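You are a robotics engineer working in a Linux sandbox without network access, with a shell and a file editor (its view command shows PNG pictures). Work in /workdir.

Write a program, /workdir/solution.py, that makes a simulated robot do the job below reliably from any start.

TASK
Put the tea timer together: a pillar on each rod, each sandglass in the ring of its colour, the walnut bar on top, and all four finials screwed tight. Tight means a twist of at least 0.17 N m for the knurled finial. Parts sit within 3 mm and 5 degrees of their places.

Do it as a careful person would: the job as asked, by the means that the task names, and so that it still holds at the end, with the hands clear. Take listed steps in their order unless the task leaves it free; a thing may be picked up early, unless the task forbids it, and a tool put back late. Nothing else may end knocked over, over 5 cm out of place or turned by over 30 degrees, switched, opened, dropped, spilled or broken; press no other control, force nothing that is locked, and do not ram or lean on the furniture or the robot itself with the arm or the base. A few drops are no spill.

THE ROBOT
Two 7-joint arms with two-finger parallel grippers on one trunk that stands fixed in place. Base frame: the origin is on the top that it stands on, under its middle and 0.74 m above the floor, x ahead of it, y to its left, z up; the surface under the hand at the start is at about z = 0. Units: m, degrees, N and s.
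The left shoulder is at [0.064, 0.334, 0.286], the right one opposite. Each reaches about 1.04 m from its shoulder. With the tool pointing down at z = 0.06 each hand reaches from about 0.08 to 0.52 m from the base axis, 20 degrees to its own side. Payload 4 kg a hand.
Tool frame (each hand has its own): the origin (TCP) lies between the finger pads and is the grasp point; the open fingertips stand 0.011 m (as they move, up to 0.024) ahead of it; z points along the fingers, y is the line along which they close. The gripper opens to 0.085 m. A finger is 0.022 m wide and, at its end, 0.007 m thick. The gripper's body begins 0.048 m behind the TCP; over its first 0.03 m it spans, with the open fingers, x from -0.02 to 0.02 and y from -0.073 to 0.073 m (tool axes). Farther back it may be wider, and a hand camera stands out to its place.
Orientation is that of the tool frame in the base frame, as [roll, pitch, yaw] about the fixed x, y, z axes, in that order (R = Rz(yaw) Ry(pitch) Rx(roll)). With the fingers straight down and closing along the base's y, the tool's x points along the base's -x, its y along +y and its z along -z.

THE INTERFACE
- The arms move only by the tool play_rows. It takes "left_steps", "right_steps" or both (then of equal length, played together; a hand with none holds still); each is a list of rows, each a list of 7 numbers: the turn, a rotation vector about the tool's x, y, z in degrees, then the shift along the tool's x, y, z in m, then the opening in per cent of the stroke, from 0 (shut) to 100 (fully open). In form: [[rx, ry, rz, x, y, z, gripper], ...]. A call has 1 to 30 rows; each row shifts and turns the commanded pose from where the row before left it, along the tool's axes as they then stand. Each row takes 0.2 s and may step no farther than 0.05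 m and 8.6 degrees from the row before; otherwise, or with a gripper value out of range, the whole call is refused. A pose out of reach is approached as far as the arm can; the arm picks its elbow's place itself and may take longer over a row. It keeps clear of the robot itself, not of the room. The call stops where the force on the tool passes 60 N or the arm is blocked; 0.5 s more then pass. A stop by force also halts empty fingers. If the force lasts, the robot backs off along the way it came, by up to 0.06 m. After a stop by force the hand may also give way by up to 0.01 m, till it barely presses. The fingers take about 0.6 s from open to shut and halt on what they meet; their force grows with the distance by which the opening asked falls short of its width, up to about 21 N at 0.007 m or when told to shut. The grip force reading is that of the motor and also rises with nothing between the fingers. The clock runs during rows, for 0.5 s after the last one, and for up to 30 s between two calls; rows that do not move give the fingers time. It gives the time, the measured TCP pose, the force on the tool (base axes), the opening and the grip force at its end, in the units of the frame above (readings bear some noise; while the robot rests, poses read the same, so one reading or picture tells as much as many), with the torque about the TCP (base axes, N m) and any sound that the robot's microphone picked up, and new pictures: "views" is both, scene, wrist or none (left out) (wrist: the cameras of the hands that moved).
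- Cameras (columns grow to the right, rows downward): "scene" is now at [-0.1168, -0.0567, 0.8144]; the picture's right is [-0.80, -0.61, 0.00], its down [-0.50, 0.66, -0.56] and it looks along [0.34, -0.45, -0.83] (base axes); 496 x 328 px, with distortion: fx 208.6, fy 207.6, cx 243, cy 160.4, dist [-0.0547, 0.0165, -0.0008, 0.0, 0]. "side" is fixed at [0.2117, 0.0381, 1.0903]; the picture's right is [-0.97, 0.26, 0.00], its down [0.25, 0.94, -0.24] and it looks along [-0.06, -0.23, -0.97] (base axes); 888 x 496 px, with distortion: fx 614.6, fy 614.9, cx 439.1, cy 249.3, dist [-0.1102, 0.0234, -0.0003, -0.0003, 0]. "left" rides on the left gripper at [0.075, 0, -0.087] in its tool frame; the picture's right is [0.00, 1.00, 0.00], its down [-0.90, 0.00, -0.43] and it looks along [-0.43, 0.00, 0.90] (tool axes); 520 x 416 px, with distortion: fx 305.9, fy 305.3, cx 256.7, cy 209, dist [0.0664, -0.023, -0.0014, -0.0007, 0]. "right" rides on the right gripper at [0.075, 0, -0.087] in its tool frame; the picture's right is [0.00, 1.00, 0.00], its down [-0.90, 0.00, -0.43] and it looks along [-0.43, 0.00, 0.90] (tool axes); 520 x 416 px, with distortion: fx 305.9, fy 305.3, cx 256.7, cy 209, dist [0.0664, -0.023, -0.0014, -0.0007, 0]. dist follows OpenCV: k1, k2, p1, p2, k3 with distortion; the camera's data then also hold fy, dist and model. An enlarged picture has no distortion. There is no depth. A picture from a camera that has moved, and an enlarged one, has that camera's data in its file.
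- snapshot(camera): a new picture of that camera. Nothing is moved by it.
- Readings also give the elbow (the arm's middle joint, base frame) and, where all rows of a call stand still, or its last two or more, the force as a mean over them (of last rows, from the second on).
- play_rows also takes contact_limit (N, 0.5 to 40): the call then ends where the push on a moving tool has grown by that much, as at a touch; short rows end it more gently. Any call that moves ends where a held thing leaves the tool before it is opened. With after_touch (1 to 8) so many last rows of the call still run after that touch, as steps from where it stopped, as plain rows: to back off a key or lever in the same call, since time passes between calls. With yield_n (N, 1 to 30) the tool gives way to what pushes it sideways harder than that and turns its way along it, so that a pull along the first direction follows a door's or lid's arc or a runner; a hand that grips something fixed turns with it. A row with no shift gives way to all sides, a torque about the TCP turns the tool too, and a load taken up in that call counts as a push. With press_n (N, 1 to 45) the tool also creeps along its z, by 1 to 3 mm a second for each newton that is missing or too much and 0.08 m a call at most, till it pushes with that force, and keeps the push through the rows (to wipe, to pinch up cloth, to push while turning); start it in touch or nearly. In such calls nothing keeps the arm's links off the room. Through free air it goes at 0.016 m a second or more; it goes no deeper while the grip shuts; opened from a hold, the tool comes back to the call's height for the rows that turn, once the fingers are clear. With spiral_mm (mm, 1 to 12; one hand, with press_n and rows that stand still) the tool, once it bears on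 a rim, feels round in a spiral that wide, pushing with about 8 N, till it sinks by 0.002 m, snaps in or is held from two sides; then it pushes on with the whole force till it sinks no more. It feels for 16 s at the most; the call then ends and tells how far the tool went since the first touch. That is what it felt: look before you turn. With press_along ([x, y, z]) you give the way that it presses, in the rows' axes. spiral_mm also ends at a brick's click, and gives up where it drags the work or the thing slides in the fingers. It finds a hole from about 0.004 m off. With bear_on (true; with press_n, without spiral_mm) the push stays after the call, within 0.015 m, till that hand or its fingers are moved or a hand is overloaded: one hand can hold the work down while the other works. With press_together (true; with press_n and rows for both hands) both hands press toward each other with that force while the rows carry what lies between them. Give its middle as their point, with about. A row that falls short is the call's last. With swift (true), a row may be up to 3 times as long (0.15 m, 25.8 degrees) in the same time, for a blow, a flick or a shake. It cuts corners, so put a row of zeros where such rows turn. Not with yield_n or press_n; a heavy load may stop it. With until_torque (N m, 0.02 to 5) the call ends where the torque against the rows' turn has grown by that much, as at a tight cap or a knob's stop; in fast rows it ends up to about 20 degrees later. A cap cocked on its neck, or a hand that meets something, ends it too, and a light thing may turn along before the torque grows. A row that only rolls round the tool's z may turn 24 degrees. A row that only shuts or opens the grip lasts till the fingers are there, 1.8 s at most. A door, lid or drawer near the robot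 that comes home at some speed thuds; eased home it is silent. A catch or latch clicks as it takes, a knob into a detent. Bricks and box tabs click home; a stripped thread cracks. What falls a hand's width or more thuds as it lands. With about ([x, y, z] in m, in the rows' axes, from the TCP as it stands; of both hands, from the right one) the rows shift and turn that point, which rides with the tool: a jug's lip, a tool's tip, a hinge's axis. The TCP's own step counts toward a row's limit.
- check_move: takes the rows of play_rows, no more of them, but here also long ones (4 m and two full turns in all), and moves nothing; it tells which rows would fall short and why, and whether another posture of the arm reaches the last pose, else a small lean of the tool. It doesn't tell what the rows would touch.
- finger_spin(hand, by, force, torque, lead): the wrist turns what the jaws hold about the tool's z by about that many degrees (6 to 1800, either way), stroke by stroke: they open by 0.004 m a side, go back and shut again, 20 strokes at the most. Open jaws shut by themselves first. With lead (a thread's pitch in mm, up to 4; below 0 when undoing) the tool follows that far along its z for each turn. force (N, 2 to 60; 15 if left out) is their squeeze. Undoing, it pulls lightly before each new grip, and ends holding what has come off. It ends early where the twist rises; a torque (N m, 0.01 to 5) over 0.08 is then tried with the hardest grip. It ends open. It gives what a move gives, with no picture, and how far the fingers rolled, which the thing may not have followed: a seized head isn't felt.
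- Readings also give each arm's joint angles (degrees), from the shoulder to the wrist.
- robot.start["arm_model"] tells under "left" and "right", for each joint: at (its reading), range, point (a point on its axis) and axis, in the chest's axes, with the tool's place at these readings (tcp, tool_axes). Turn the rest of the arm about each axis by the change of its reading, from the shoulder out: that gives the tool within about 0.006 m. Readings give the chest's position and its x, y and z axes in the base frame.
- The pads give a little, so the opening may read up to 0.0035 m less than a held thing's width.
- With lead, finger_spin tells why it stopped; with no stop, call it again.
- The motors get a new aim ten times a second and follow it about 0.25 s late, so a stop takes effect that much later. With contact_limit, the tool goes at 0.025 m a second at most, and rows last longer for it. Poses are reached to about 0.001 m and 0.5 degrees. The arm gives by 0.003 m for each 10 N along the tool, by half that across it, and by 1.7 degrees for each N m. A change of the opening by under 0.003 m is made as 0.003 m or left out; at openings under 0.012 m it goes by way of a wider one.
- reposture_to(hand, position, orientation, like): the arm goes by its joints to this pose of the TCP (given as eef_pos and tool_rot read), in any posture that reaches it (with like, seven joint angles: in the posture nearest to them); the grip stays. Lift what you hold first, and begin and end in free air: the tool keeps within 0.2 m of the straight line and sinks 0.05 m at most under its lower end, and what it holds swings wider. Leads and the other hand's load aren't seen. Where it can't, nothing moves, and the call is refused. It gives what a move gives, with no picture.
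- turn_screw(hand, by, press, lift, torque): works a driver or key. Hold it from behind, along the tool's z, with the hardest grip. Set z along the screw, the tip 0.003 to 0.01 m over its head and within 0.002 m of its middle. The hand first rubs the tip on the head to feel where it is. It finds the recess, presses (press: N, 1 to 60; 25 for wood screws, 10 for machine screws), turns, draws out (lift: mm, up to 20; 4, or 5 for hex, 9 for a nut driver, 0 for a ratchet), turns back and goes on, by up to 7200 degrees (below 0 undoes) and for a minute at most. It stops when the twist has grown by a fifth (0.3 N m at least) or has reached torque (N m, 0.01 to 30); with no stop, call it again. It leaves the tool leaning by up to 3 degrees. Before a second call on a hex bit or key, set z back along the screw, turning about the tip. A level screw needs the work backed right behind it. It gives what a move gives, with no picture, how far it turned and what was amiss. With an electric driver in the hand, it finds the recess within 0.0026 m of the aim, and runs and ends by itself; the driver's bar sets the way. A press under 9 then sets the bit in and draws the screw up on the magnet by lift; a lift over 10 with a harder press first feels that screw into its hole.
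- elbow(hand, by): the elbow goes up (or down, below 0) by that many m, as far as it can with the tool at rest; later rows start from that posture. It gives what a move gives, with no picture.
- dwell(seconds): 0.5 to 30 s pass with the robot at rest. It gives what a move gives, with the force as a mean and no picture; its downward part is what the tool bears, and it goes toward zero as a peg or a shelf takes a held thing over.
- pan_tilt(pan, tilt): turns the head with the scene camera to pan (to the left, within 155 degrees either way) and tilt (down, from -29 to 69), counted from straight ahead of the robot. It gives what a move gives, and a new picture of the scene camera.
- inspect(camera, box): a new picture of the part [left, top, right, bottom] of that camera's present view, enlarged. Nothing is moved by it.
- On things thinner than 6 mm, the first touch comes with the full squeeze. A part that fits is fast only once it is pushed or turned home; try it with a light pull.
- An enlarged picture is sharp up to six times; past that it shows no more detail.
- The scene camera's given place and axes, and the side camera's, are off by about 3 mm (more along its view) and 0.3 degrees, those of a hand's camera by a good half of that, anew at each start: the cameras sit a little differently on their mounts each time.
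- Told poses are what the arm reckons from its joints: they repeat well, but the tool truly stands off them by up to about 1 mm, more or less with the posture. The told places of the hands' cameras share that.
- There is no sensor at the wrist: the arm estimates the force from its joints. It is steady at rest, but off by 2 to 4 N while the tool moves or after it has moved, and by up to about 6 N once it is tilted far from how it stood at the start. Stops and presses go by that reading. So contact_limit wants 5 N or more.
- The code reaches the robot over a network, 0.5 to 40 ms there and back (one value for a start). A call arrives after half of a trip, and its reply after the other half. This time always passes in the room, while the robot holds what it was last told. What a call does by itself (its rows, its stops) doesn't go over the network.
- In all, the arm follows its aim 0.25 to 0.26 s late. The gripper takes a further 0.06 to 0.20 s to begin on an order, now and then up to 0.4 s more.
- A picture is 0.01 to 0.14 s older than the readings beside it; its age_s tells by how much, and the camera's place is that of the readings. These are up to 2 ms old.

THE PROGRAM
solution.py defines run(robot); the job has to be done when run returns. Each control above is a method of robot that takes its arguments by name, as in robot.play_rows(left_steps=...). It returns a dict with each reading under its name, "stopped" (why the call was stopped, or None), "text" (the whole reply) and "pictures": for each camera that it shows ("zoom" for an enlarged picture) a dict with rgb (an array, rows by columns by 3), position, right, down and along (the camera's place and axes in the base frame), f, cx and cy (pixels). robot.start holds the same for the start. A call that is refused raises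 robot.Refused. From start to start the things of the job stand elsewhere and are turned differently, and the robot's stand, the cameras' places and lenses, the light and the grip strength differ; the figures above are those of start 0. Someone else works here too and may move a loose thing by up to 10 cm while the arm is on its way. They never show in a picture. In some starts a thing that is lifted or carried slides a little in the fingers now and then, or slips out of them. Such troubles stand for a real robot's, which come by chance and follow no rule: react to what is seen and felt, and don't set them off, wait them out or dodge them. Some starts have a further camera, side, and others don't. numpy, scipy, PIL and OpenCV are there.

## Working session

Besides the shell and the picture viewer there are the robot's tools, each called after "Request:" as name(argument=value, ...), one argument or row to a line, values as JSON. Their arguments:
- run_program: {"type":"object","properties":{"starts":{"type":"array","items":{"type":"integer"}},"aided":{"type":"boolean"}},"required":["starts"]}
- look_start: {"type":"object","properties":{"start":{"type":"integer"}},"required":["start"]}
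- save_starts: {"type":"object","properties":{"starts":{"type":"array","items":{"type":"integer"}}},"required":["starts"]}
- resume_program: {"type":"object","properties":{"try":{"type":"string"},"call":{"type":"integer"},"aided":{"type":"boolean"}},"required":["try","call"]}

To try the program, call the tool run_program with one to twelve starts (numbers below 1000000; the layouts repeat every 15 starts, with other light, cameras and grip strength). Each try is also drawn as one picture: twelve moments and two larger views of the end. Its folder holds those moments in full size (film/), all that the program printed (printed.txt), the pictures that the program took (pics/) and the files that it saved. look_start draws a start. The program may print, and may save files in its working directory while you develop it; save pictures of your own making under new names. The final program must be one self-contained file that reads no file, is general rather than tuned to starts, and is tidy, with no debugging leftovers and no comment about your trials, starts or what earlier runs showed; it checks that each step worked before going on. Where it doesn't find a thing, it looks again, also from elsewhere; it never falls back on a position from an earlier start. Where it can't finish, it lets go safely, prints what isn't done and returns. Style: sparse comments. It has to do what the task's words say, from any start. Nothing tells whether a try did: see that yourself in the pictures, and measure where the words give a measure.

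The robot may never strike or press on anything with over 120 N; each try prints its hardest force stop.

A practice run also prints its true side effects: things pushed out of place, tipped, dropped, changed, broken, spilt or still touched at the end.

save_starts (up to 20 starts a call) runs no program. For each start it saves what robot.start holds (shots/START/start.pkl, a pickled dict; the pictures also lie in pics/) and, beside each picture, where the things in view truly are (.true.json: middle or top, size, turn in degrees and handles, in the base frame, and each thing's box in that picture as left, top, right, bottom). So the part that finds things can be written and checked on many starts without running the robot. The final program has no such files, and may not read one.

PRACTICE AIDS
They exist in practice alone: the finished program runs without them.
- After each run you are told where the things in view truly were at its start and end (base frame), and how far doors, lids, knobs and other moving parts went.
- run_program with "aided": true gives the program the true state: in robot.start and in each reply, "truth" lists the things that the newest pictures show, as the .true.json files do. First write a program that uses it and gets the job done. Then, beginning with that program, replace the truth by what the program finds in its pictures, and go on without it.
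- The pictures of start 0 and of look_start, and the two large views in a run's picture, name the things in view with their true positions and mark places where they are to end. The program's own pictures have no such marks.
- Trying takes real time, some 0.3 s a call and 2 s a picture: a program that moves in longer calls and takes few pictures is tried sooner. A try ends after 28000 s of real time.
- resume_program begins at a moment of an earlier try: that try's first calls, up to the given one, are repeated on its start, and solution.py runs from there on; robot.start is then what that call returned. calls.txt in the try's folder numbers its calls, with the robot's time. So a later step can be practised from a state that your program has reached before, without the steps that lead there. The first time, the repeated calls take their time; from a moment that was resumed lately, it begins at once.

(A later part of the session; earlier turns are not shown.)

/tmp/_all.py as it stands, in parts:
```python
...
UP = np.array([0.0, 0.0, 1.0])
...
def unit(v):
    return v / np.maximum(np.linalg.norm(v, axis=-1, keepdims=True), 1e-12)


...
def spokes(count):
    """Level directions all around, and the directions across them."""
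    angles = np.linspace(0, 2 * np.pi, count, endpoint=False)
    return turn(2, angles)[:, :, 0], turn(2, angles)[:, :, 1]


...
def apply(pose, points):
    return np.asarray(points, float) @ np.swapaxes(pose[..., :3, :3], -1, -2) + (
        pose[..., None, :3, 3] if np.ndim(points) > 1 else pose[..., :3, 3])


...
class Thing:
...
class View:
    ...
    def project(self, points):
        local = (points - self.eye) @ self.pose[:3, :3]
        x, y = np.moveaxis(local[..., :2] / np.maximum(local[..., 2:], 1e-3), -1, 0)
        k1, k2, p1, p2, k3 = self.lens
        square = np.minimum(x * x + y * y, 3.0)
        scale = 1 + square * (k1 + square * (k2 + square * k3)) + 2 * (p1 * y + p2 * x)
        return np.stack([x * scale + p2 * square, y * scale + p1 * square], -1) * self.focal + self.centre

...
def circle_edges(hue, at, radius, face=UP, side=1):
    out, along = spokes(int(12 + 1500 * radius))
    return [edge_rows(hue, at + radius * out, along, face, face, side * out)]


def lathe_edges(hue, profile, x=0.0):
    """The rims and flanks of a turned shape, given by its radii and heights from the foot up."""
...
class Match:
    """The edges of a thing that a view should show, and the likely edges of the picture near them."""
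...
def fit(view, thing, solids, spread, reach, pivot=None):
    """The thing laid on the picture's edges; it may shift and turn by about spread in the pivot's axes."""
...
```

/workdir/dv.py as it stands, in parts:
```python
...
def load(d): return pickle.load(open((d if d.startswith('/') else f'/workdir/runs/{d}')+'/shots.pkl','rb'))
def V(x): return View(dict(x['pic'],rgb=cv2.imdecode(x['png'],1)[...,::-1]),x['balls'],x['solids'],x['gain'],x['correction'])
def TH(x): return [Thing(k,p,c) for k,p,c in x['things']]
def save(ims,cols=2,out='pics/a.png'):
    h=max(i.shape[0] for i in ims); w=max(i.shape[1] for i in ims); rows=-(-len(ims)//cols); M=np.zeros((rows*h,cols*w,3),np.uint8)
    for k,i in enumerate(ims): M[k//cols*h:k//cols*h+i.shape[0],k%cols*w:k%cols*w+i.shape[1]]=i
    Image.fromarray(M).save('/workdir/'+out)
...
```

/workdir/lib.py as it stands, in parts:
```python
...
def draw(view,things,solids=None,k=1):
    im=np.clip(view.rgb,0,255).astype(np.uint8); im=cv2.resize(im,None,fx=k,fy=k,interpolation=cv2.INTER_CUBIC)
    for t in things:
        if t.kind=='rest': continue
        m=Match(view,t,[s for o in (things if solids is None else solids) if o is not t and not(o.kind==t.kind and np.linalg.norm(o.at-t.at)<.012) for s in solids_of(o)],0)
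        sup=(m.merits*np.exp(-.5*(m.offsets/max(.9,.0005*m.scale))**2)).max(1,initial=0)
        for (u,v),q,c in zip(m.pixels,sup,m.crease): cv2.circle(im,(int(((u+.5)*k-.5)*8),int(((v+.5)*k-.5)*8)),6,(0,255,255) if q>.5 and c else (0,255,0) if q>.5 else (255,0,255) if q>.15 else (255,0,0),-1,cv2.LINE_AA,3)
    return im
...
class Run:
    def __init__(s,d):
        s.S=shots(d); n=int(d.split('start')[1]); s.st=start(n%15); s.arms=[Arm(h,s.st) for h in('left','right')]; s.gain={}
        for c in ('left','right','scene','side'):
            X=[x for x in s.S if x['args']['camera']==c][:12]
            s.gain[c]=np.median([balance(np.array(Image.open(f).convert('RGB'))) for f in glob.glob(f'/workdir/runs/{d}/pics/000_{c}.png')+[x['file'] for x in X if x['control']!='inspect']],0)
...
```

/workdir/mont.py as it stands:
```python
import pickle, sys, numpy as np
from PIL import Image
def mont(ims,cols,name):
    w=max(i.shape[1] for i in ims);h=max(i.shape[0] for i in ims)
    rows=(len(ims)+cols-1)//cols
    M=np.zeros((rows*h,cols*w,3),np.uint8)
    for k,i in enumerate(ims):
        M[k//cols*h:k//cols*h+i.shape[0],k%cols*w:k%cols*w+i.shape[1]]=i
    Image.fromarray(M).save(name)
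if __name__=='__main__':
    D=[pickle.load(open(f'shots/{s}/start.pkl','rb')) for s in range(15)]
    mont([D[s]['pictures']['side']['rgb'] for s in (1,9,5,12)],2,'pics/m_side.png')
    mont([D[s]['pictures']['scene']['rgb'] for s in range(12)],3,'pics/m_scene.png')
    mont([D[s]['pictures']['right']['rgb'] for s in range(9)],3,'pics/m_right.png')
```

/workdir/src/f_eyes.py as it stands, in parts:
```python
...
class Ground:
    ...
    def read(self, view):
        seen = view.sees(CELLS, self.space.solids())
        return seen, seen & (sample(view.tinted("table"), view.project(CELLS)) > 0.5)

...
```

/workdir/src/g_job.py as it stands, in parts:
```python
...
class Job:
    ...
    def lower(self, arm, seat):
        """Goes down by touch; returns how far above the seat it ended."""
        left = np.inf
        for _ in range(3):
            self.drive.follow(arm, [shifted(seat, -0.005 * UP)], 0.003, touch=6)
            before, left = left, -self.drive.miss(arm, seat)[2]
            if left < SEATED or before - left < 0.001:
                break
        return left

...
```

Request:
run_program(
  starts=[62,63,68,69,64,71],
  aided=true,
)

```text
start 62: the program ran to its end; ended at 541 s after 414 calls; force stops 0; side effects: none; picture: runs/027_start62/film.png
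truly, at the start (base frame, m): brass pillar middle [0.078, -0.186, 0.055], turned -42.0 degrees; brass pillar middle [0.117, -0.143, 0.055], turned -42.0 degrees; brass pillar middle [0.156, -0.1, 0.055], turned -42.0 degrees; brass pillar middle [0.194, -0.057, 0.055], turned -42.0 degrees; green sandglass middle [0.129, 0.037, 0.048], turned -17.0 degrees; yellow sandglass middle [-0.009, -0.278, 0.048], turned -16.0 degrees; red sandglass middle [0.067, -0.062, 0.048], turned -56.0 degrees; walnut top bar middle [0.48, -0.426, 0.021], turned -62.0 degrees; knurled finial middle [0.297, -0.477, 0.013], turned -77.0 degrees; knurled finial middle [0.458, -0.562, 0.013], turned -45.0 degrees; knurled finial middle [0.331, -0.539, 0.013], turned -20.0 degrees; knurled finial middle [0.262, -0.518, 0.013], turned -46.0 degrees; bar rest middle [0.48, -0.426, 0.007], turned -62.0 degrees; marble timer base middle [0.251, -0.308, 0.067], turned -45.0 degrees
truly, at the end (base frame, m): brass pillar middle [0.187, -0.244, 0.067], turned -102.0 degrees; brass pillar middle [0.23, -0.286, 0.067], turned -43.0 degrees; brass pillar middle [0.272, -0.329, 0.067], turned -110.0 degrees; brass pillar middle [0.315, -0.371, 0.067], turned -118.0 degrees; green sandglass middle [0.209, -0.265, 0.065], turned -11.0 degrees; yellow sandglass middle [0.252, -0.308, 0.065], turned 141.0 degrees; red sandglass middle [0.293, -0.351, 0.065], turned 176.0 degrees; walnut top bar middle [0.251, -0.308, 0.116], turned -45.0 degrees; knurled finial middle [0.23, -0.286, 0.141], turned -40.0 degrees; knurled finial middle [0.314, -0.372, 0.141], turned -9.0 degrees; knurled finial middle [0.272, -0.329, 0.141], turned -12.0 degrees; knurled finial middle [0.188, -0.244, 0.141], turned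 43.0 degrees; marble timer base middle [0.251, -0.308, 0.067], turned -45.0 degrees; pillar holder middle [0.136, -0.122, 0.016], turned -42.0 degrees; bar rest middle [0.48, -0.426, 0.007], turned -62.0 degrees
The tea timer is put together.
calls 414 cpu 66 
312:jam finial 2.9

start 63: the program ran to its end; ended at 567 s after 430 calls; force stops 0; side effects: none; picture: runs/027_start63/film.png
truly, at the start (base frame, m): brass pillar middle [0.064, -0.192, 0.055], turned -50.0 degrees; brass pillar middle [0.108, -0.155, 0.055], turned -50.0 degrees; brass pillar middle [0.153, -0.118, 0.055], turned -50.0 degrees; brass pillar middle [0.198, -0.081, 0.055], turned -50.0 degrees; green sandglass middle [0.172, 0.019, 0.048], turned -40.0 degrees; yellow sandglass middle [0.002, -0.155, 0.048], turned -61.0 degrees; red sandglass middle [0.066, -0.094, 0.048], turned -24.0 degrees; walnut top bar middle [0.514, -0.344, 0.021], turned -81.0 degrees; knurled finial middle [0.225, -0.52, 0.013], turned -56.0 degrees; knurled finial middle [0.316, -0.63, 0.013], turned -78.0 degrees; knurled finial middle [0.312, -0.465, 0.013], turned -44.0 degrees; knurled finial middle [0.396, -0.529, 0.013], turned -37.0 degrees; bar rest middle [0.514, -0.344, 0.007], turned -81.0 degrees; marble timer base middle [0.251, -0.308, 0.067], turned -45.0 degrees
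truly, at the end (base frame, m): brass pillar middle [0.187, -0.244, 0.067], turned -121.0 degrees; brass pillar middle [0.229, -0.287, 0.067], turned 25.0 degrees; brass pillar middle [0.272, -0.328, 0.067], turned -117.0 degrees; brass pillar middle [0.314, -0.372, 0.067], turned -125.0 degrees; green sandglass middle [0.209, -0.266, 0.065], turned -3.0 degrees; yellow sandglass middle [0.251, -0.308, 0.065], turned -16.0 degrees; red sandglass middle [0.294, -0.351, 0.065], turned -144.0 degrees; walnut top bar middle [0.251, -0.308, 0.116], turned -45.0 degrees; knurled finial middle [0.188, -0.244, 0.141], turned 31.0 degrees; knurled finial middle [0.23, -0.286, 0.141], turned -8.0 degrees; knurled finial middle [0.272, -0.329, 0.141], turned -14.0 degrees; knurled finial middle [0.315, -0.371, 0.141], turned -37.0 degrees; marble timer base middle [0.251, -0.308, 0.067], turned -45.0 degrees; pillar holder middle [0.131, -0.136, 0.016], turned -50.0 degrees; bar rest middle [0.514, -0.344, 0.007], turned -81.0 degrees; copper pipe middle [-0.152, 0.025, 0.108], turned -45.0 degrees
The tea timer is put together.
calls 430 cpu 72 
133:Trouble the pillar slipped out of the fingers; 267:gauge yellow sandglass True [-3.2 -0.3 -1.5] [ 0. -2.  0.]; 270:gauge yellow sandglass True [3.2 0.2 0.2] [ 0.  2. -0.]; 383:gauge finial True [0.5 0.1 3.2] [-0. -0.  0.]; 389:gauge finial True [-0.2  0.4  4.1] [-0. -3.  0.]

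start 68: the program ran to its end; ended at 590 s after 442 calls; force stops 0; side effects: none; picture: runs/027_start68/film.png
truly, at the start (base frame, m): brass pillar middle [0.078, 0.195, 0.055], turned -91.0 degrees; brass pillar middle [0.136, 0.193, 0.055], turned -91.0 degrees; brass pillar middle [0.194, 0.192, 0.055], turned -91.0 degrees; brass pillar middle [0.252, 0.19, 0.055], turned -91.0 degrees; green sandglass middle [0.335, 0.291, 0.048], turned -72.0 degrees; yellow sandglass middle [-0.009, 0.286, 0.048], turned -104.0 degrees; red sandglass middle [0.175, 0.334, 0.048], turned -107.0 degrees; walnut top bar middle [0.236, -0.26, 0.021], turned -88.0 degrees; knurled finial middle [-0.027, -0.114, 0.013], turned -96.0 degrees; knurled finial middle [0.007, -0.196, 0.013], turned -117.0 degrees; knurled finial middle [0.084, -0.163, 0.013], turned -54.0 degrees; knurled finial middle [0.132, -0.167, 0.013], turned -81.0 degrees; copper pipe middle [0.11, 0.525, 0.108], turned -90.0 degrees; teak slat middle [0.335, 0.655, 0.021], turned -90.0 degrees; marble timer base middle [0.16, 0.005, 0.067], turned -90.0 degrees; teak slat middle [0.26, 0.655, 0.021], turned -90.0 degrees
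truly, at the end (base frame, m): brass pillar middle [0.16, -0.085, 0.067], turned 29.0 degrees; brass pillar middle [0.161, -0.025, 0.067], turned 6.0 degrees; brass pillar middle [0.16, 0.035, 0.067], turned -62.0 degrees; brass pillar middle [0.16, 0.095, 0.067], turned -84.0 degrees; green sandglass middle [0.16, 0.064, 0.065], turned -147.0 degrees; yellow sandglass middle [0.16, 0.005, 0.065], turned -29.0 degrees; red sandglass middle [0.16, -0.054, 0.065], turned -2.0 degrees; walnut top bar middle [0.159, 0.004, 0.116], turned -90.0 degrees; knurled finial middle [0.16, 0.095, 0.141], turned -111.0 degrees; knurled finial middle [0.16, -0.085, 0.141], turned -65.0 degrees; knurled finial middle [0.16, -0.025, 0.141], turned -99.0 degrees; knurled finial middle [0.16, 0.035, 0.141], turned -81.0 degrees; marble timer base middle [0.16, 0.005, 0.067], turned -90.0 degrees; bar rest middle [0.236, -0.26, 0.007], turned -88.0 degrees; pillar holder middle [0.165, 0.192, 0.016], turned -91.0 degrees
The tea timer is put together.
calls 442 cpu 80 
418:jam finial 3.9; 427:jam finial 3.4; 428:spiral

start 69: the program ran to its end; ended at 673 s after 462 calls; force stops 0; side effects: none; picture: runs/027_start69/film.png
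truly, at the start (base frame, m): brass pillar middle [0.06, 0.16, 0.055], turned -94.0 degrees; brass pillar middle [0.118, 0.155, 0.055], turned -94.0 degrees; brass pillar middle [0.176, 0.151, 0.055], turned -94.0 degrees; brass pillar middle [0.234, 0.146, 0.055], turned -94.0 degrees; green sandglass middle [0.308, 0.173, 0.048], turned -63.0 degrees; yellow sandglass middle [0.035, 0.248, 0.048], turned -118.0 degrees; red sandglass middle [0.194, 0.269, 0.048], turned -64.0 degrees; walnut top bar middle [0.292, -0.303, 0.021], turned -88.0 degrees; knurled finial middle [0.065, -0.189, 0.013], turned -88.0 degrees; knurled finial middle [0.02, -0.259, 0.013], turned -101.0 degrees; knurled finial middle [0.124, -0.265, 0.013], turned -54.0 degrees; knurled finial middle [0.068, -0.254, 0.013], turned -76.0 degrees; teak slat middle [0.335, 0.555, 0.021], turned -90.0 degrees; teak slat middle [0.26, 0.555, 0.021], turned -90.0 degrees; slat rest middle [0.26, 0.555, 0.007], turned -90.0 degrees; bar rest middle [0.292, -0.303, 0.007], turned -88.0 degrees
truly, at the end (base frame, m): brass pillar middle [0.159, -0.006, 0.067], turned -57.0 degrees; brass pillar middle [0.16, -0.065, 0.067], turned -82.0 degrees; brass pillar middle [0.16, -0.125, 0.067], turned -109.0 degrees; brass pillar middle [0.16, -0.186, 0.067], turned 31.0 degrees; green sandglass middle [0.159, -0.036, 0.065], turned -123.0 degrees; yellow sandglass middle [0.16, -0.096, 0.065], turned 75.0 degrees; red sandglass middle [0.16, -0.155, 0.065], turned 4.0 degrees; walnut top bar middle [0.159, -0.096, 0.116], turned -90.0 degrees; knurled finial middle [0.16, -0.065, 0.141], turned 69.0 degrees; knurled finial middle [0.16, -0.005, 0.141], turned 43.0 degrees; knurled finial middle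 [0.16, -0.185, 0.141], turned -46.0 degrees; knurled finial middle [0.16, -0.125, 0.141], turned 156.0 degrees; marble timer base middle [0.16, -0.095, 0.067], turned -90.0 degrees; bar rest middle [0.292, -0.303, 0.007], turned -88.0 degrees; pillar holder middle [0.147, 0.153, 0.016], turned -94.0 degrees; copper pipe middle [0.11, 0.425, 0.108], turned -90.0 degrees
The tea timer is put together.
calls 462 cpu 122 
133:Trouble the pillar slipped out of the fingers; 302:gauge walnut bar True [0.  0.1 4.7] [ 0.  0. -0.]; 376:jam finial 3.8; 385:jam finial 3.0; 386:spiral

start 64: the program ran to its end; ended at 596 s after 454 calls; force stops 0; side effects: none; picture: runs/027_start64/film.png
truly, at the start (base frame, m): brass pillar middle [0.078, -0.148, 0.055], turned -46.0 degrees; brass pillar middle [0.119, -0.107, 0.055], turned -46.0 degrees; brass pillar middle [0.161, -0.067, 0.055], turned -46.0 degrees; brass pillar middle [0.202, -0.026, 0.055], turned -46.0 degrees; green sandglass middle [0.099, 0.002, 0.048], turned -61.0 degrees; yellow sandglass middle [-0.022, -0.198, 0.048], turned -59.0 degrees; red sandglass middle [0.05, -0.221, 0.048], turned -17.0 degrees; walnut top bar middle [0.468, -0.348, 0.021], turned -62.0 degrees; knurled finial middle [0.221, -0.54, 0.013], turned -38.0 degrees; knurled finial middle [0.47, -0.547, 0.013], turned -54.0 degrees; knurled finial middle [0.363, -0.465, 0.013], turned -34.0 degrees; knurled finial middle [0.322, -0.556, 0.013], turned -70.0 degrees; bar rest middle [0.468, -0.348, 0.007], turned -62.0 degrees; pillar holder middle [0.14, -0.087, 0.016], turned -46.0 degrees; marble timer base middle [0.251, -0.308, 0.067], turned -45.0 degrees
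truly, at the end (base frame, m): brass pillar middle [0.23, -0.288, 0.067], turned 14.0 degrees; brass pillar middle [0.272, -0.33, 0.067], turned -120.0 degrees; brass pillar middle [0.188, -0.244, 0.067], turned 29.0 degrees; green sandglass middle [0.21, -0.266, 0.065], turned -91.0 degrees; yellow sandglass middle [0.251, -0.308, 0.065], turned 19.0 degrees; red sandglass middle [0.294, -0.351, 0.065], turned -154.0 degrees; walnut top bar middle [0.251, -0.309, 0.116], turned -45.0 degrees; knurled finial middle [0.188, -0.244, 0.141], turned 45.0 degrees; knurled finial middle [0.315, -0.372, 0.141], turned -55.0 degrees; knurled finial middle [0.23, -0.287, 0.141], turned 3.0 degrees; knurled finial middle [0.272, -0.33, 0.141], turned -22.0 degrees; marble timer base middle [0.251, -0.308, 0.067], turned -45.0 degrees; pillar holder middle [0.14, -0.087, 0.016], turned -46.0 degrees; bar rest middle [0.468, -0.348, 0.007], turned -62.0 degrees; copper pipe middle [-0.152, 0.025, 0.108], turned -45.0 degrees
The tea timer is put together.
calls 454 cpu 85 
343:gauge finial True [0.5 0.1 2.9] [ 0.  0. -0.]; 369:Trouble the finial slipped out of the fingers; 412:jam finial 3.1; 415:gauge finial True [-1.1 -0.2 -0.5] [-0. -3. -0.]

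start 71: the program ran to its end; ended at 700 s after 476 calls; force stops 0; side effects: none; picture: runs/027_start71/film.png
truly, at the start (base frame, m): brass pillar middle [0.079, 0.191, 0.055], turned -89.0 degrees; brass pillar middle [0.137, 0.192, 0.055], turned -89.0 degrees; brass pillar middle [0.195, 0.193, 0.055], turned -89.0 degrees; brass pillar middle [0.253, 0.194, 0.055], turned -89.0 degrees; green sandglass middle [0.314, 0.26, 0.048], turned -91.0 degrees; yellow sandglass middle [0.187, 0.328, 0.048], turned -73.0 degrees; red sandglass middle [0.242, 0.283, 0.048], turned -91.0 degrees; walnut top bar middle [0.276, -0.225, 0.021], turned -104.0 degrees; knurled finial middle [0.02, -0.116, 0.013], turned -61.0 degrees; knurled finial middle [0.048, -0.186, 0.013], turned -63.0 degrees; knurled finial middle [0.152, -0.165, 0.013], turned -114.0 degrees; knurled finial middle [0.17, -0.313, 0.013], turned -76.0 degrees; marble timer base middle [0.16, 0.005, 0.067], turned -90.0 degrees; pillar holder middle [0.166, 0.193, 0.016], turned -89.0 degrees; bar rest middle [0.276, -0.225, 0.007], turned -104.0 degrees; teak slat middle [0.335, 0.655, 0.021], turned -90.0 degrees
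truly, at the end (base frame, m): brass pillar middle [0.16, -0.085, 0.067], turned 23.0 degrees; brass pillar middle [0.16, 0.095, 0.067], turned -74.0 degrees; brass pillar middle [0.16, -0.025, 0.067], turned -74.0 degrees; green sandglass middle [0.16, 0.065, 0.065], turned -76.0 degrees; yellow sandglass middle [0.16, 0.006, 0.065], turned 39.0 degrees; red sandglass middle [0.16, -0.056, 0.065], turned -91.0 degrees; walnut top bar middle [0.16, 0.004, 0.116], turned -90.0 degrees; knurled finial middle [0.16, -0.025, 0.141], turned -38.0 degrees; knurled finial middle [0.16, 0.035, 0.141], turned 59.0 degrees; knurled finial middle [0.16, -0.085, 0.141], turned -118.0 degrees; knurled finial middle [0.16, 0.095, 0.141], turned 179.0 degrees; marble timer base middle [0.16, 0.005, 0.067], turned -90.0 degrees; pillar holder middle [0.166, 0.193, 0.016], turned -89.0 degrees; bar rest middle [0.276, -0.225, 0.007], turned -104.0 degrees; copper pipe middle [0.11, 0.525, 0.108], turned -90.0 degrees
The tea timer is put together.
calls 476 cpu 122 
116:jam pillar 23.7; 335:Trouble the finial slipped out of the fingers; 385:jam finial 3.0; 391:jam finial 2.9; 392:spiral; 422:jam finial 4.2
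```

```bash
cd /workdir && cat > t37.py <<'E'
from dv import *
import glob
Z=[]
for d in sorted(glob.glob('runs/027_*')):
    S=load(d[5:])
    for i,x in enumerate(S):
        if x['tag'].startswith('z'): x['run'],x['i'],x['full']=d[9:],i,S[i-1]; x['next']=S[i+1]['held'].get(x['camera']) if i+1<len(S) else None; Z.append(x)
pickle.dump(Z,open('zoom.pkl','wb'))
import collections
print(collections.Counter((x['held'][x['camera']][0],x['tag']) for x in Z))
for k in('finial','pillar','glass'):
    x=[x for x in Z if x['held'][x['camera']][0]==k][0]; v=V(x); print(k,v.size,v.focal,v.centre,x['pic'].keys())
F=[x for x in Z if x['held'][x['camera']][0]=='finial']
ims=[draw(V(x),[t for t in TH(x) if t.kind=='finial']) for x in F[:4]+F[34:38]]
save(ims,4)
E
python3 t37.py; ls -la zoom.pkl
```

```text
Counter({('finial', 'zinsert'): 30, ('pillar', 'ztake'): 25, ('pillar', 'zinsert'): 25, ('finial', 'ztake'): 25, ('pillar', 'zput'): 24, ('pillar', 'zseat'): 24, ('finial', 'zput'): 24, ('finial', 'zseat'): 24, ('glass', 'ztake'): 18, ('glass', 'zput'): 18, ('glass', 'zinsert'): 18, ('glass', 'zseat'): 18})
finial [520 417] [1105.8 1105.8] [260.5  10.7] dict_keys(['position', 'right', 'down', 'along', 'f', 'cx', 'cy', 'age_s'])
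pillar [520 417] [796.9 796.9] [260.4  93.7] dict_keys(['position', 'right', 'down', 'along', 'f', 'cx', 'cy', 'age_s'])
glass [520 417] [786. 786.] [273.1 123.2] dict_keys(['position', 'right', 'down', 'along', 'f', 'cx', 'cy', 'age_s'])
-rw-r--r-- 1 agent agent 37096940 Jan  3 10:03 zoom.pkl
```

View /workdir/pics/a.png

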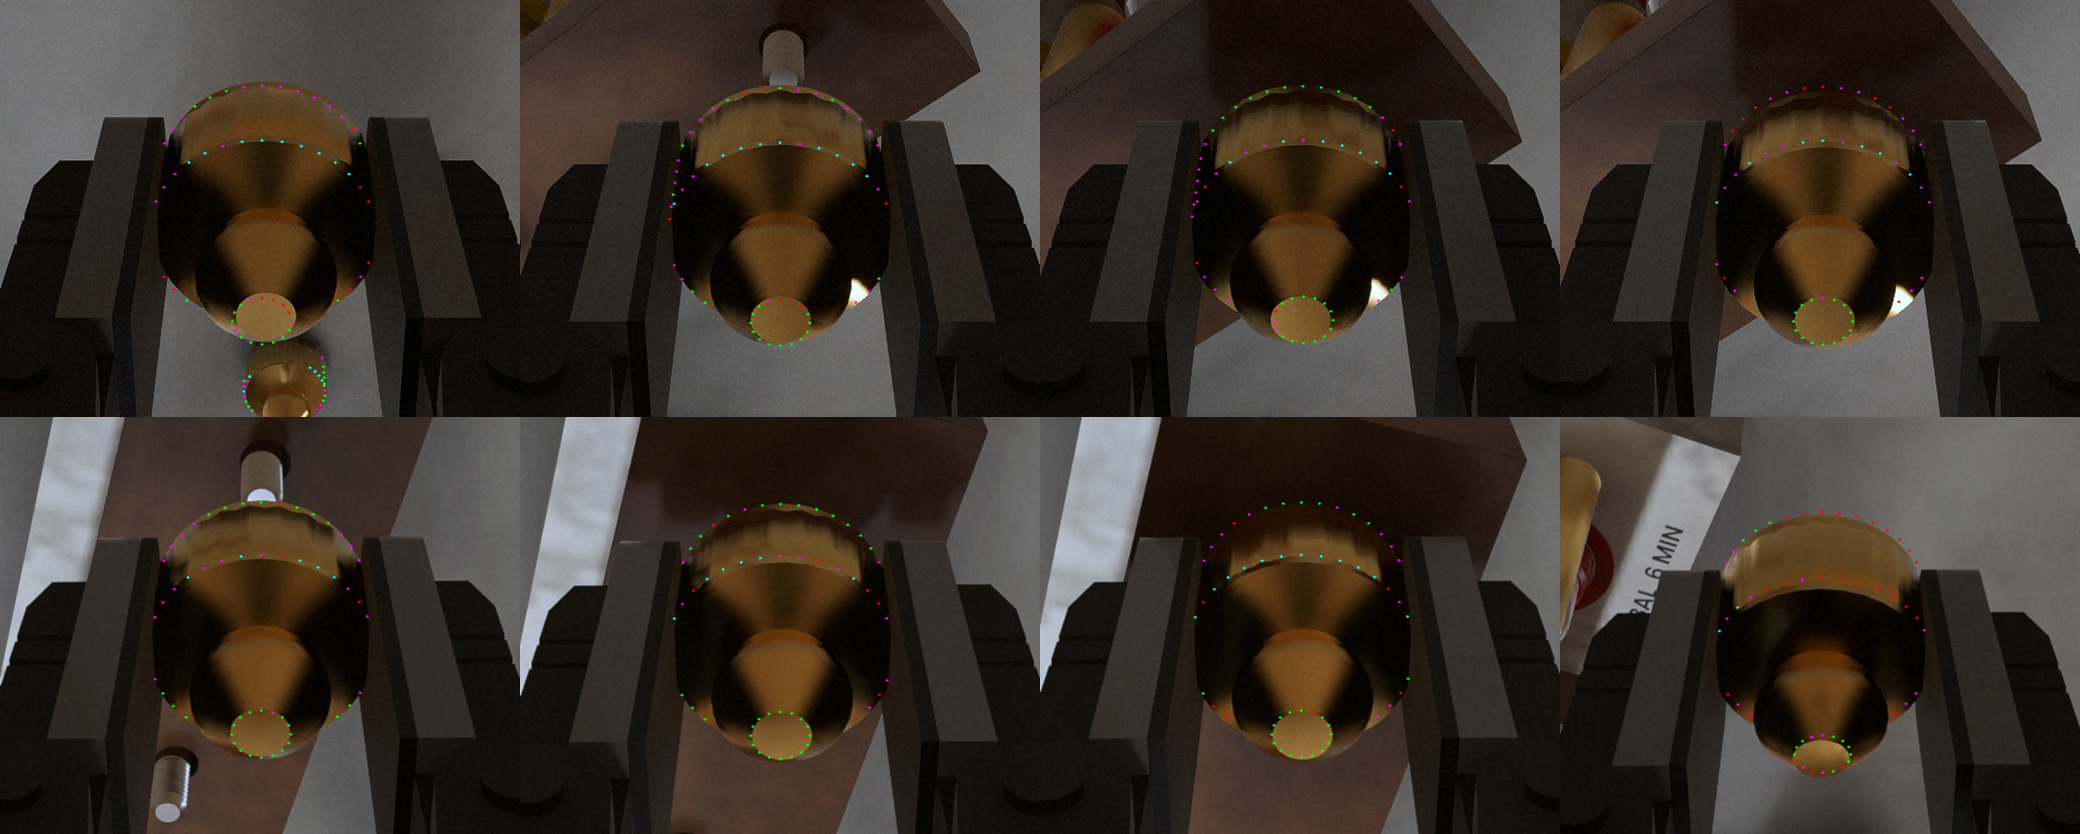

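```bash
cd /workdir && python3 - <<'E'
from dv import *
import json,glob
for t in json.load(open(glob.glob('shots/0/pics/*side.true.json')[0])):
    if any(k in t['name'] for k in('finial','brass','green')): print({k:t[k] for k in t if k in('name','size')})
Z=pickle.load(open('zoom.pkl','rb'))
F=[x for x in Z if x['held'][x['camera']][0]=='finial']
lean=lambda x:np.degrees(np.arctan2(-x['held'][x['camera']][2][0,2],-x['held'][x['camera']][2][2,2]))
print([(i,round(lean(x))) for i,x in enumerate(F) if x['tag']=='zput'])
F.sort(key=lean); P=[x for x in F if x['tag']=='zput']
g=lambda x:(255*(np.clip(V(x).rgb,0,255)/255)**.55).astype(np.uint8)
ims=[cv2.resize(g(x)[10:380,120:400],None,fx=2,fy=2,interpolation=cv2.INTER_CUBIC) for x in (P[1],P[12],P[-1])]
save(ims,3)
E
```

```text
Traceback (most recent call last):
  File "<stdin>", line 4, in <module>
  File "<stdin>", line 4, in <genexpr>
TypeError: string indices must be integers, not 'str'
```

```bash
cd /workdir && python3 - <<'E'
from dv import *
Z=pickle.load(open('zoom.pkl','rb'))
print({t['name']:t['size'] for x in Z for t in x['truth'] if 'size' in t and any(k in t['name'] for k in('finial','brass','green'))})
F=[x for x in Z if x['held'][x['camera']][0]=='finial']
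lean=lambda x:np.degrees(np.arctan2(-x['held'][x['camera']][2][0,2],-x['held'][x['camera']][2][2,2]))
print([(i,round(lean(x))) for i,x in enumerate(F) if x['tag']=='zput'])
F.sort(key=lean); P=[x for x in F if x['tag']=='zput']
g=lambda x:(255*(np.clip(V(x).rgb,0,255)/255)**.55).astype(np.uint8)
ims=[cv2.resize(g(x)[10:380,120:400],None,fx=2,fy=2,interpolation=cv2.INTER_CUBIC) for x in (P[1],P[12],P[-1])]
save(ims,3)
E
```

```text
{'brass pillar': [0.016, 0.016, 0.086], 'green sandglass': [0.028, 0.028, 0.095], 'knurled finial': [0.025, 0.025, 0.026]}
[(1, 0), (6, 10), (10, 10), (14, 18), (18, 10), (22, 10), (26, 10), (30, 18), (34, 0), (38, 10), (43, 10), (48, 20), (52, 0), (56, 0), (60, 9), (64, -10), (69, 8), (73, 20), (78, 40), (82, 40), (86, 0), (90, 0), (95, 10), (100, 20)]
```

View /workdir/pics/a.png

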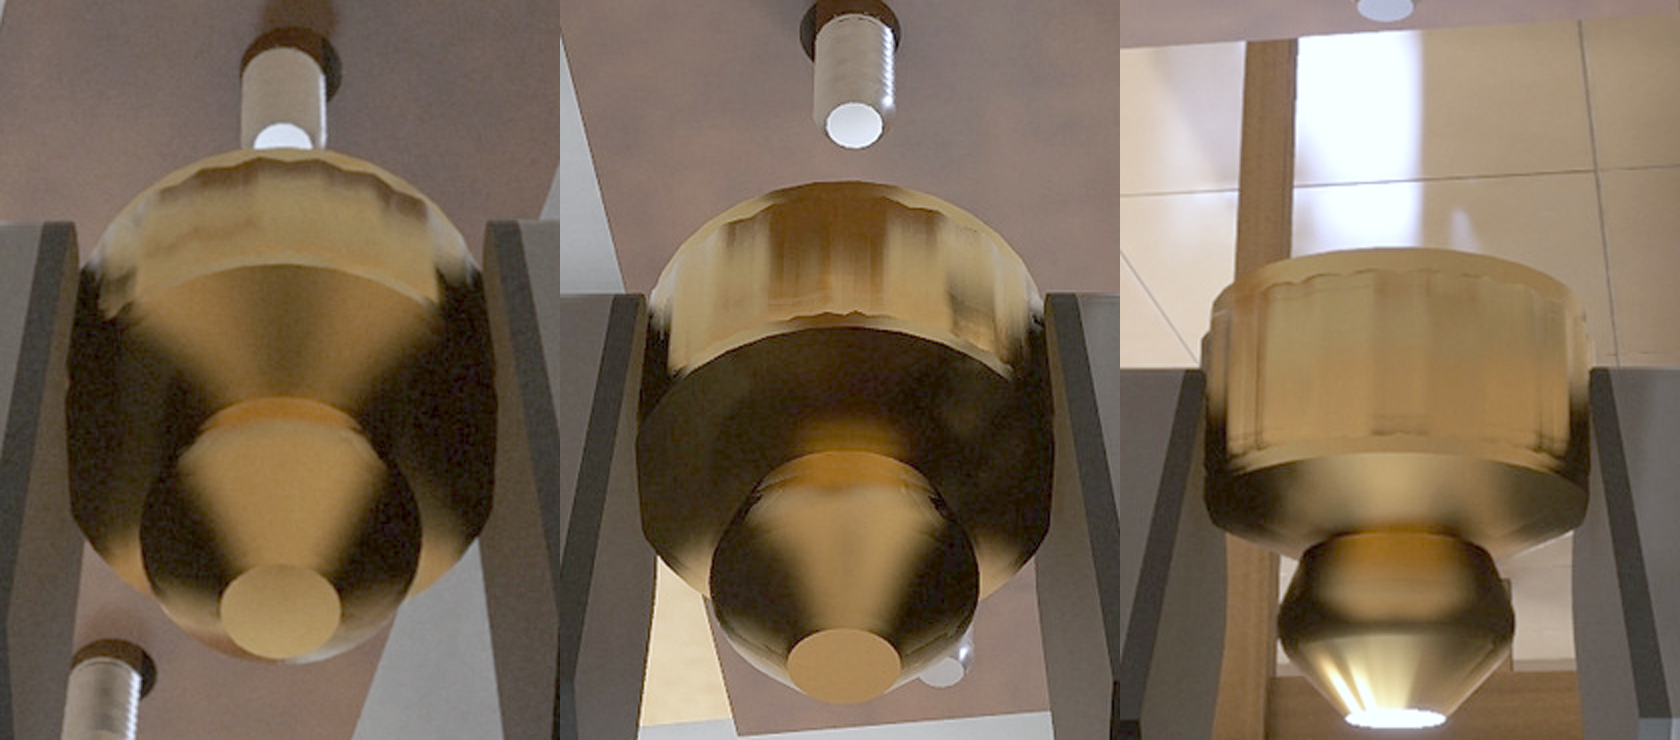

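```bash
cd /workdir && cat lib.py | head -n 30; cat > t38.py <<'E'
from dv import *
import lib
from scipy.optimize import least_squares
Z=pickle.load(open('zoom.pkl','rb'))
F=[x for x in Z if x['held'][x['camera']][0]=='finial' and x['tag']!='zseat']
G=Match.__init__.__globals__
P=dict(R=.0125,D=.012,rn=.0053,zn=.016,rk=.0074,zk=.020,rt=.003,H=.026,z0=0.)
def setup(P):
    rows=lathe_edges('brass',[(P['R'],P['z0']),(P['R'],P['D']),(P['rn'],P['zn']),(P['rk'],P['zk']),(P['rt'],P['H'])])+circle_edges('any',P['H']*UP,P['rt'])
    E=np.concatenate([[h]*len(p) for h,p in rows]),np.concatenate([p for _,p in rows]); G['edges_of']=lambda *a:E
views=[V(x) for x in F]; things=[Thing('finial',x['tools'][x['camera']]@(x['next'] or x['held'][x['camera']])[2]) for x in F]
def refit_all(things,reach,sub=slice(None)):
    return [fit(v,t,[],(.002,.002,.002,.03,.03,0),reach) for v,t in list(zip(views,things))[sub]]
setup(P); T=refit_all(things,.002); print(np.mean([t.score for t in T]))
sub=slice(0,None,2)
for it in range(2):
  for k in('D','rn','zn','rk','zk','rt','R'):
    sc=[]; ds=np.array([-2,-1,0,1,2])*(.0003 if k[0] in 'zD' else .00012)/(1+it)
    for d in ds: setup({**P,k:P[k]+d}); sc.append(np.mean([t.score for t in refit_all(T,.0008,sub)]))
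    P[k]+=ds[np.argmax(sc)]; print(k,round(P[k]*1e3,2),np.round(sc,3),flush=True)
  setup(P); T=refit_all(T,.001)
d=np.array([(t.middle-u.middle)@unit(u.middle-v.eye) for t,u,v in zip(T,things,views)])*1e3
print('along ray',np.median(d),d.std())
E
time python3 t38.py
```

```text
import glob,pickle,json,re,sys,time
_src=''.join(open(f).read() for f in sorted(glob.glob('/workdir/src/*.py')))
open('/tmp/_all.py','w').write(_src)
exec(compile(_src,'/tmp/_all.py','exec'))
np.set_printoptions(precision=4,suppress=True,linewidth=170)
def start(s): return pickle.load(open(f'/workdir/shots/{s}/start.pkl','rb'))
from PIL import Image
from mont import mont
def shots(d):
    S=pickle.load(open(f'/workdir/runs/{d}/shots.pkl','rb'))
    F=sorted((f for f in glob.glob(f'/workdir/runs/{d}/pics/*.png') if '/000_' not in f),key=lambda f:int(f.split('/')[-1].split('_')[0]))
    for f,x in zip(F,S):
        for c,p in x['pic'].items():
            assert f.endswith(c+'.png'); x['file']=f; x['p']=p
    return S
def pic(x):
    return dict(x['p'],rgb=np.array(Image.open(x['file']).convert('RGB')))
def from_truth(t):
    n=t['name']; p=frame((*t['centre'][:2],t['foot_top_z'][0]),turn(2,np.radians(t['yaw'])))
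    if n=='brass pillar': return Thing('pillar',p)
    if 'sandglass' in n: return Thing('glass',p,n.split()[0])
    if 'finial' in n: return Thing('finial',p)
    if 'top bar' in n: return Thing('bar',p)
    if 'timer base' in n: return Thing('base',p)
    if n=='pillar holder': return Thing('holder',p@frame(rot=turn(2,np.pi/2)))
    if n=='bar rest': return Thing('rest',p)
def draw(view,things,solids=None,k=1):
    im=np.clip(view.rgb,0,255).astype(np.uint8); im=cv2.resize(im,None,fx=k,fy=k,interpolation=cv2.INTER_CUBIC)
    for t in things:
        if t.kind=='rest': continue
0.66616138356245
D 12.6 [0.665 0.668 0.674 0.697 0.702]
rn 5.3 [0.697 0.698 0.702 0.7   0.698]
zn 16.0 [0.697 0.701 0.702 0.7   0.696]
rk 7.4 [0.695 0.698 0.702 0.693 0.688]
zk 20.6 [0.681 0.691 0.702 0.705 0.709]
rt 3.0 [0.649 0.704 0.709 0.677 0.659]
R 12.62 [0.67  0.693 0.709 0.715 0.714]
D 12.6 [0.712 0.71  0.714 0.711 0.713]
rn 5.36 [0.711 0.713 0.714 0.715 0.714]
zn 15.85 [0.714 0.715 0.715 0.713 0.713]
rk 7.4 [0.712 0.715 0.715 0.714 0.713]
zk 20.6 [0.71  0.711 0.715 0.714 0.707]
rt 3.0 [0.695 0.711 0.715 0.71  0.696]
R 12.74 [0.71  0.713 0.715 0.716 0.716]
along ray -0.4724912775513003 0.6468804254987708
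real	0m40.197s
user	0m40.128s
sys	0m0.236s
```

```bash
cd /workdir && cat > t39.py <<'E'
from dv import *
from scipy.optimize import least_squares
Z=pickle.load(open('zoom.pkl','rb'))
F=[x for x in Z if x['held'][x['camera']][0]=='finial' and x['tag']!='zseat']
G=Match.__init__.__globals__
prof=[(.0126,0),(.0126,.0125),(.0053,.016),(.0074,.0205),(.003,.026)]
rows=lathe_edges('brass',prof)+circle_edges('any',.026*UP,.003)
E=np.concatenate([[h]*len(p) for h,p in rows]),np.concatenate([p for _,p in rows]); G['edges_of']=lambda *a:E
lean=lambda x:np.degrees(np.arctan2(-x['held'][x['camera']][2][0,2],-x['held'][x['camera']][2][2,2]))
F.sort(key=lean); P=[x for x in F if x['tag']=='zput']; ims=[]
for x in (P[1],P[12],P[-1]):
    v=V(x); t=fit(v,Thing('finial',x['tools'][x['camera']]@x['next'][2]),[],(.002,.002,.002,.03,.03,0),.002)
    im=cv2.resize((255*(np.clip(v.rgb,0,255)/255)**.55).astype(np.uint8),None,fx=2.4,fy=2.4,interpolation=cv2.INTER_CUBIC)
    for (r,z),c in zip(prof,[(0,255,0),(0,255,255),(255,0,255),(255,0,0),(0,0,255)]):
        for p in v.project(apply(t.pose,r*spokes(70)[0]+z*UP)): cv2.circle(im,tuple(np.int32((p+.5)*2.4)),1,c,-1)
    ims.append(im[120:900,300:950])
save(ims,3)
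E
python3 t39.py
```

```text
(no output)
```

View /workdir/pics/a.png

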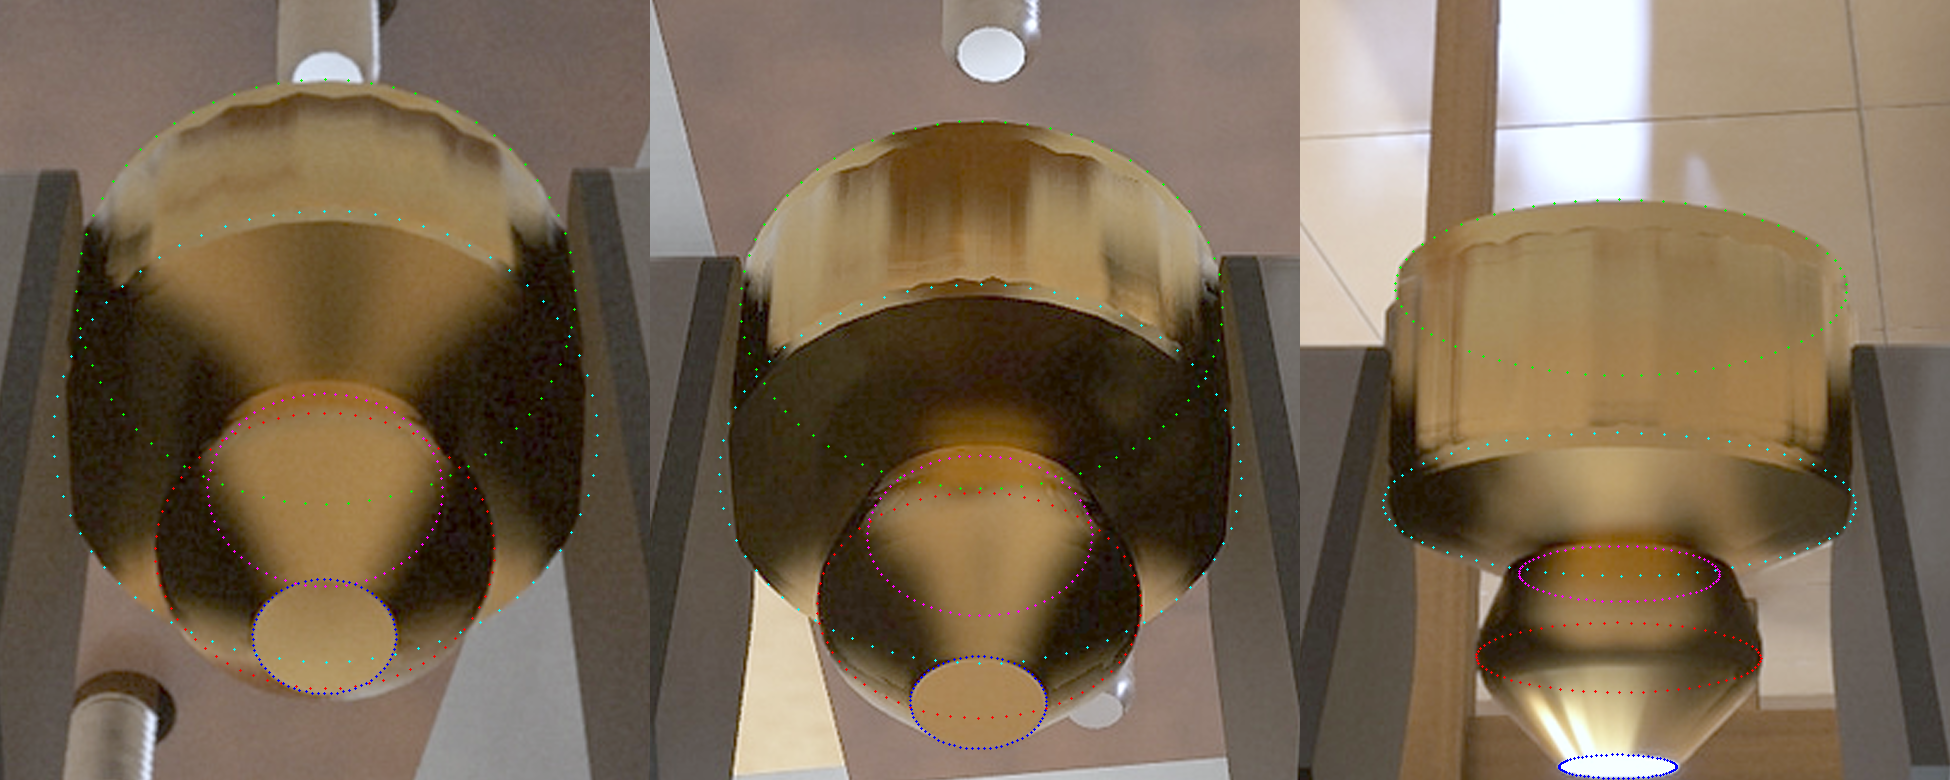

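```bash
cd /workdir && python3 - <<'E'
s=open('t38.py').read()
s=s.replace("P=dict(R=.0125,D=.012,rn=.0053,zn=.016,rk=.0074,zk=.020,","P=dict(R=.0125,R2=.0124,D=.0131,rn=.0055,zn=.0155,rk=.0074,zk=.0206,")
s=s.replace("(P['R'],P['D'])","(P['R2'],P['D'])").replace("for k in('D','rn','zn','rk','zk','rt','R')","for k in('D','R2','rn','zn','rk','zk','rt','R')").replace("range(2)","range(3)")
s=s.replace("print(k,round(P[k]*1e3,2),np.round(sc,3),flush=True)","it==2 and print(k,round(P[k]*1e3,2),np.round(sc,3),flush=True)")
open('t38.py','w').write(s)
E
python3 t38.py
```

```text
0.6937443499477522
D 12.95 [0.717 0.718 0.72  0.718 0.708]
R2 12.52 [0.717 0.719 0.72  0.718 0.719]
rn 5.32 [0.719 0.72  0.72  0.719 0.719]
zn 15.7 [0.72  0.72  0.72  0.718 0.716]
rk 7.48 [0.713 0.72  0.72  0.72  0.72 ]
zk 20.6 [0.716 0.72  0.72  0.72  0.715]
rt 3.04 [0.713 0.717 0.72  0.722 0.72 ]
R 12.72 [0.72  0.721 0.722 0.723 0.722]
along ray -0.19366947667158463 0.6144935096948214
```

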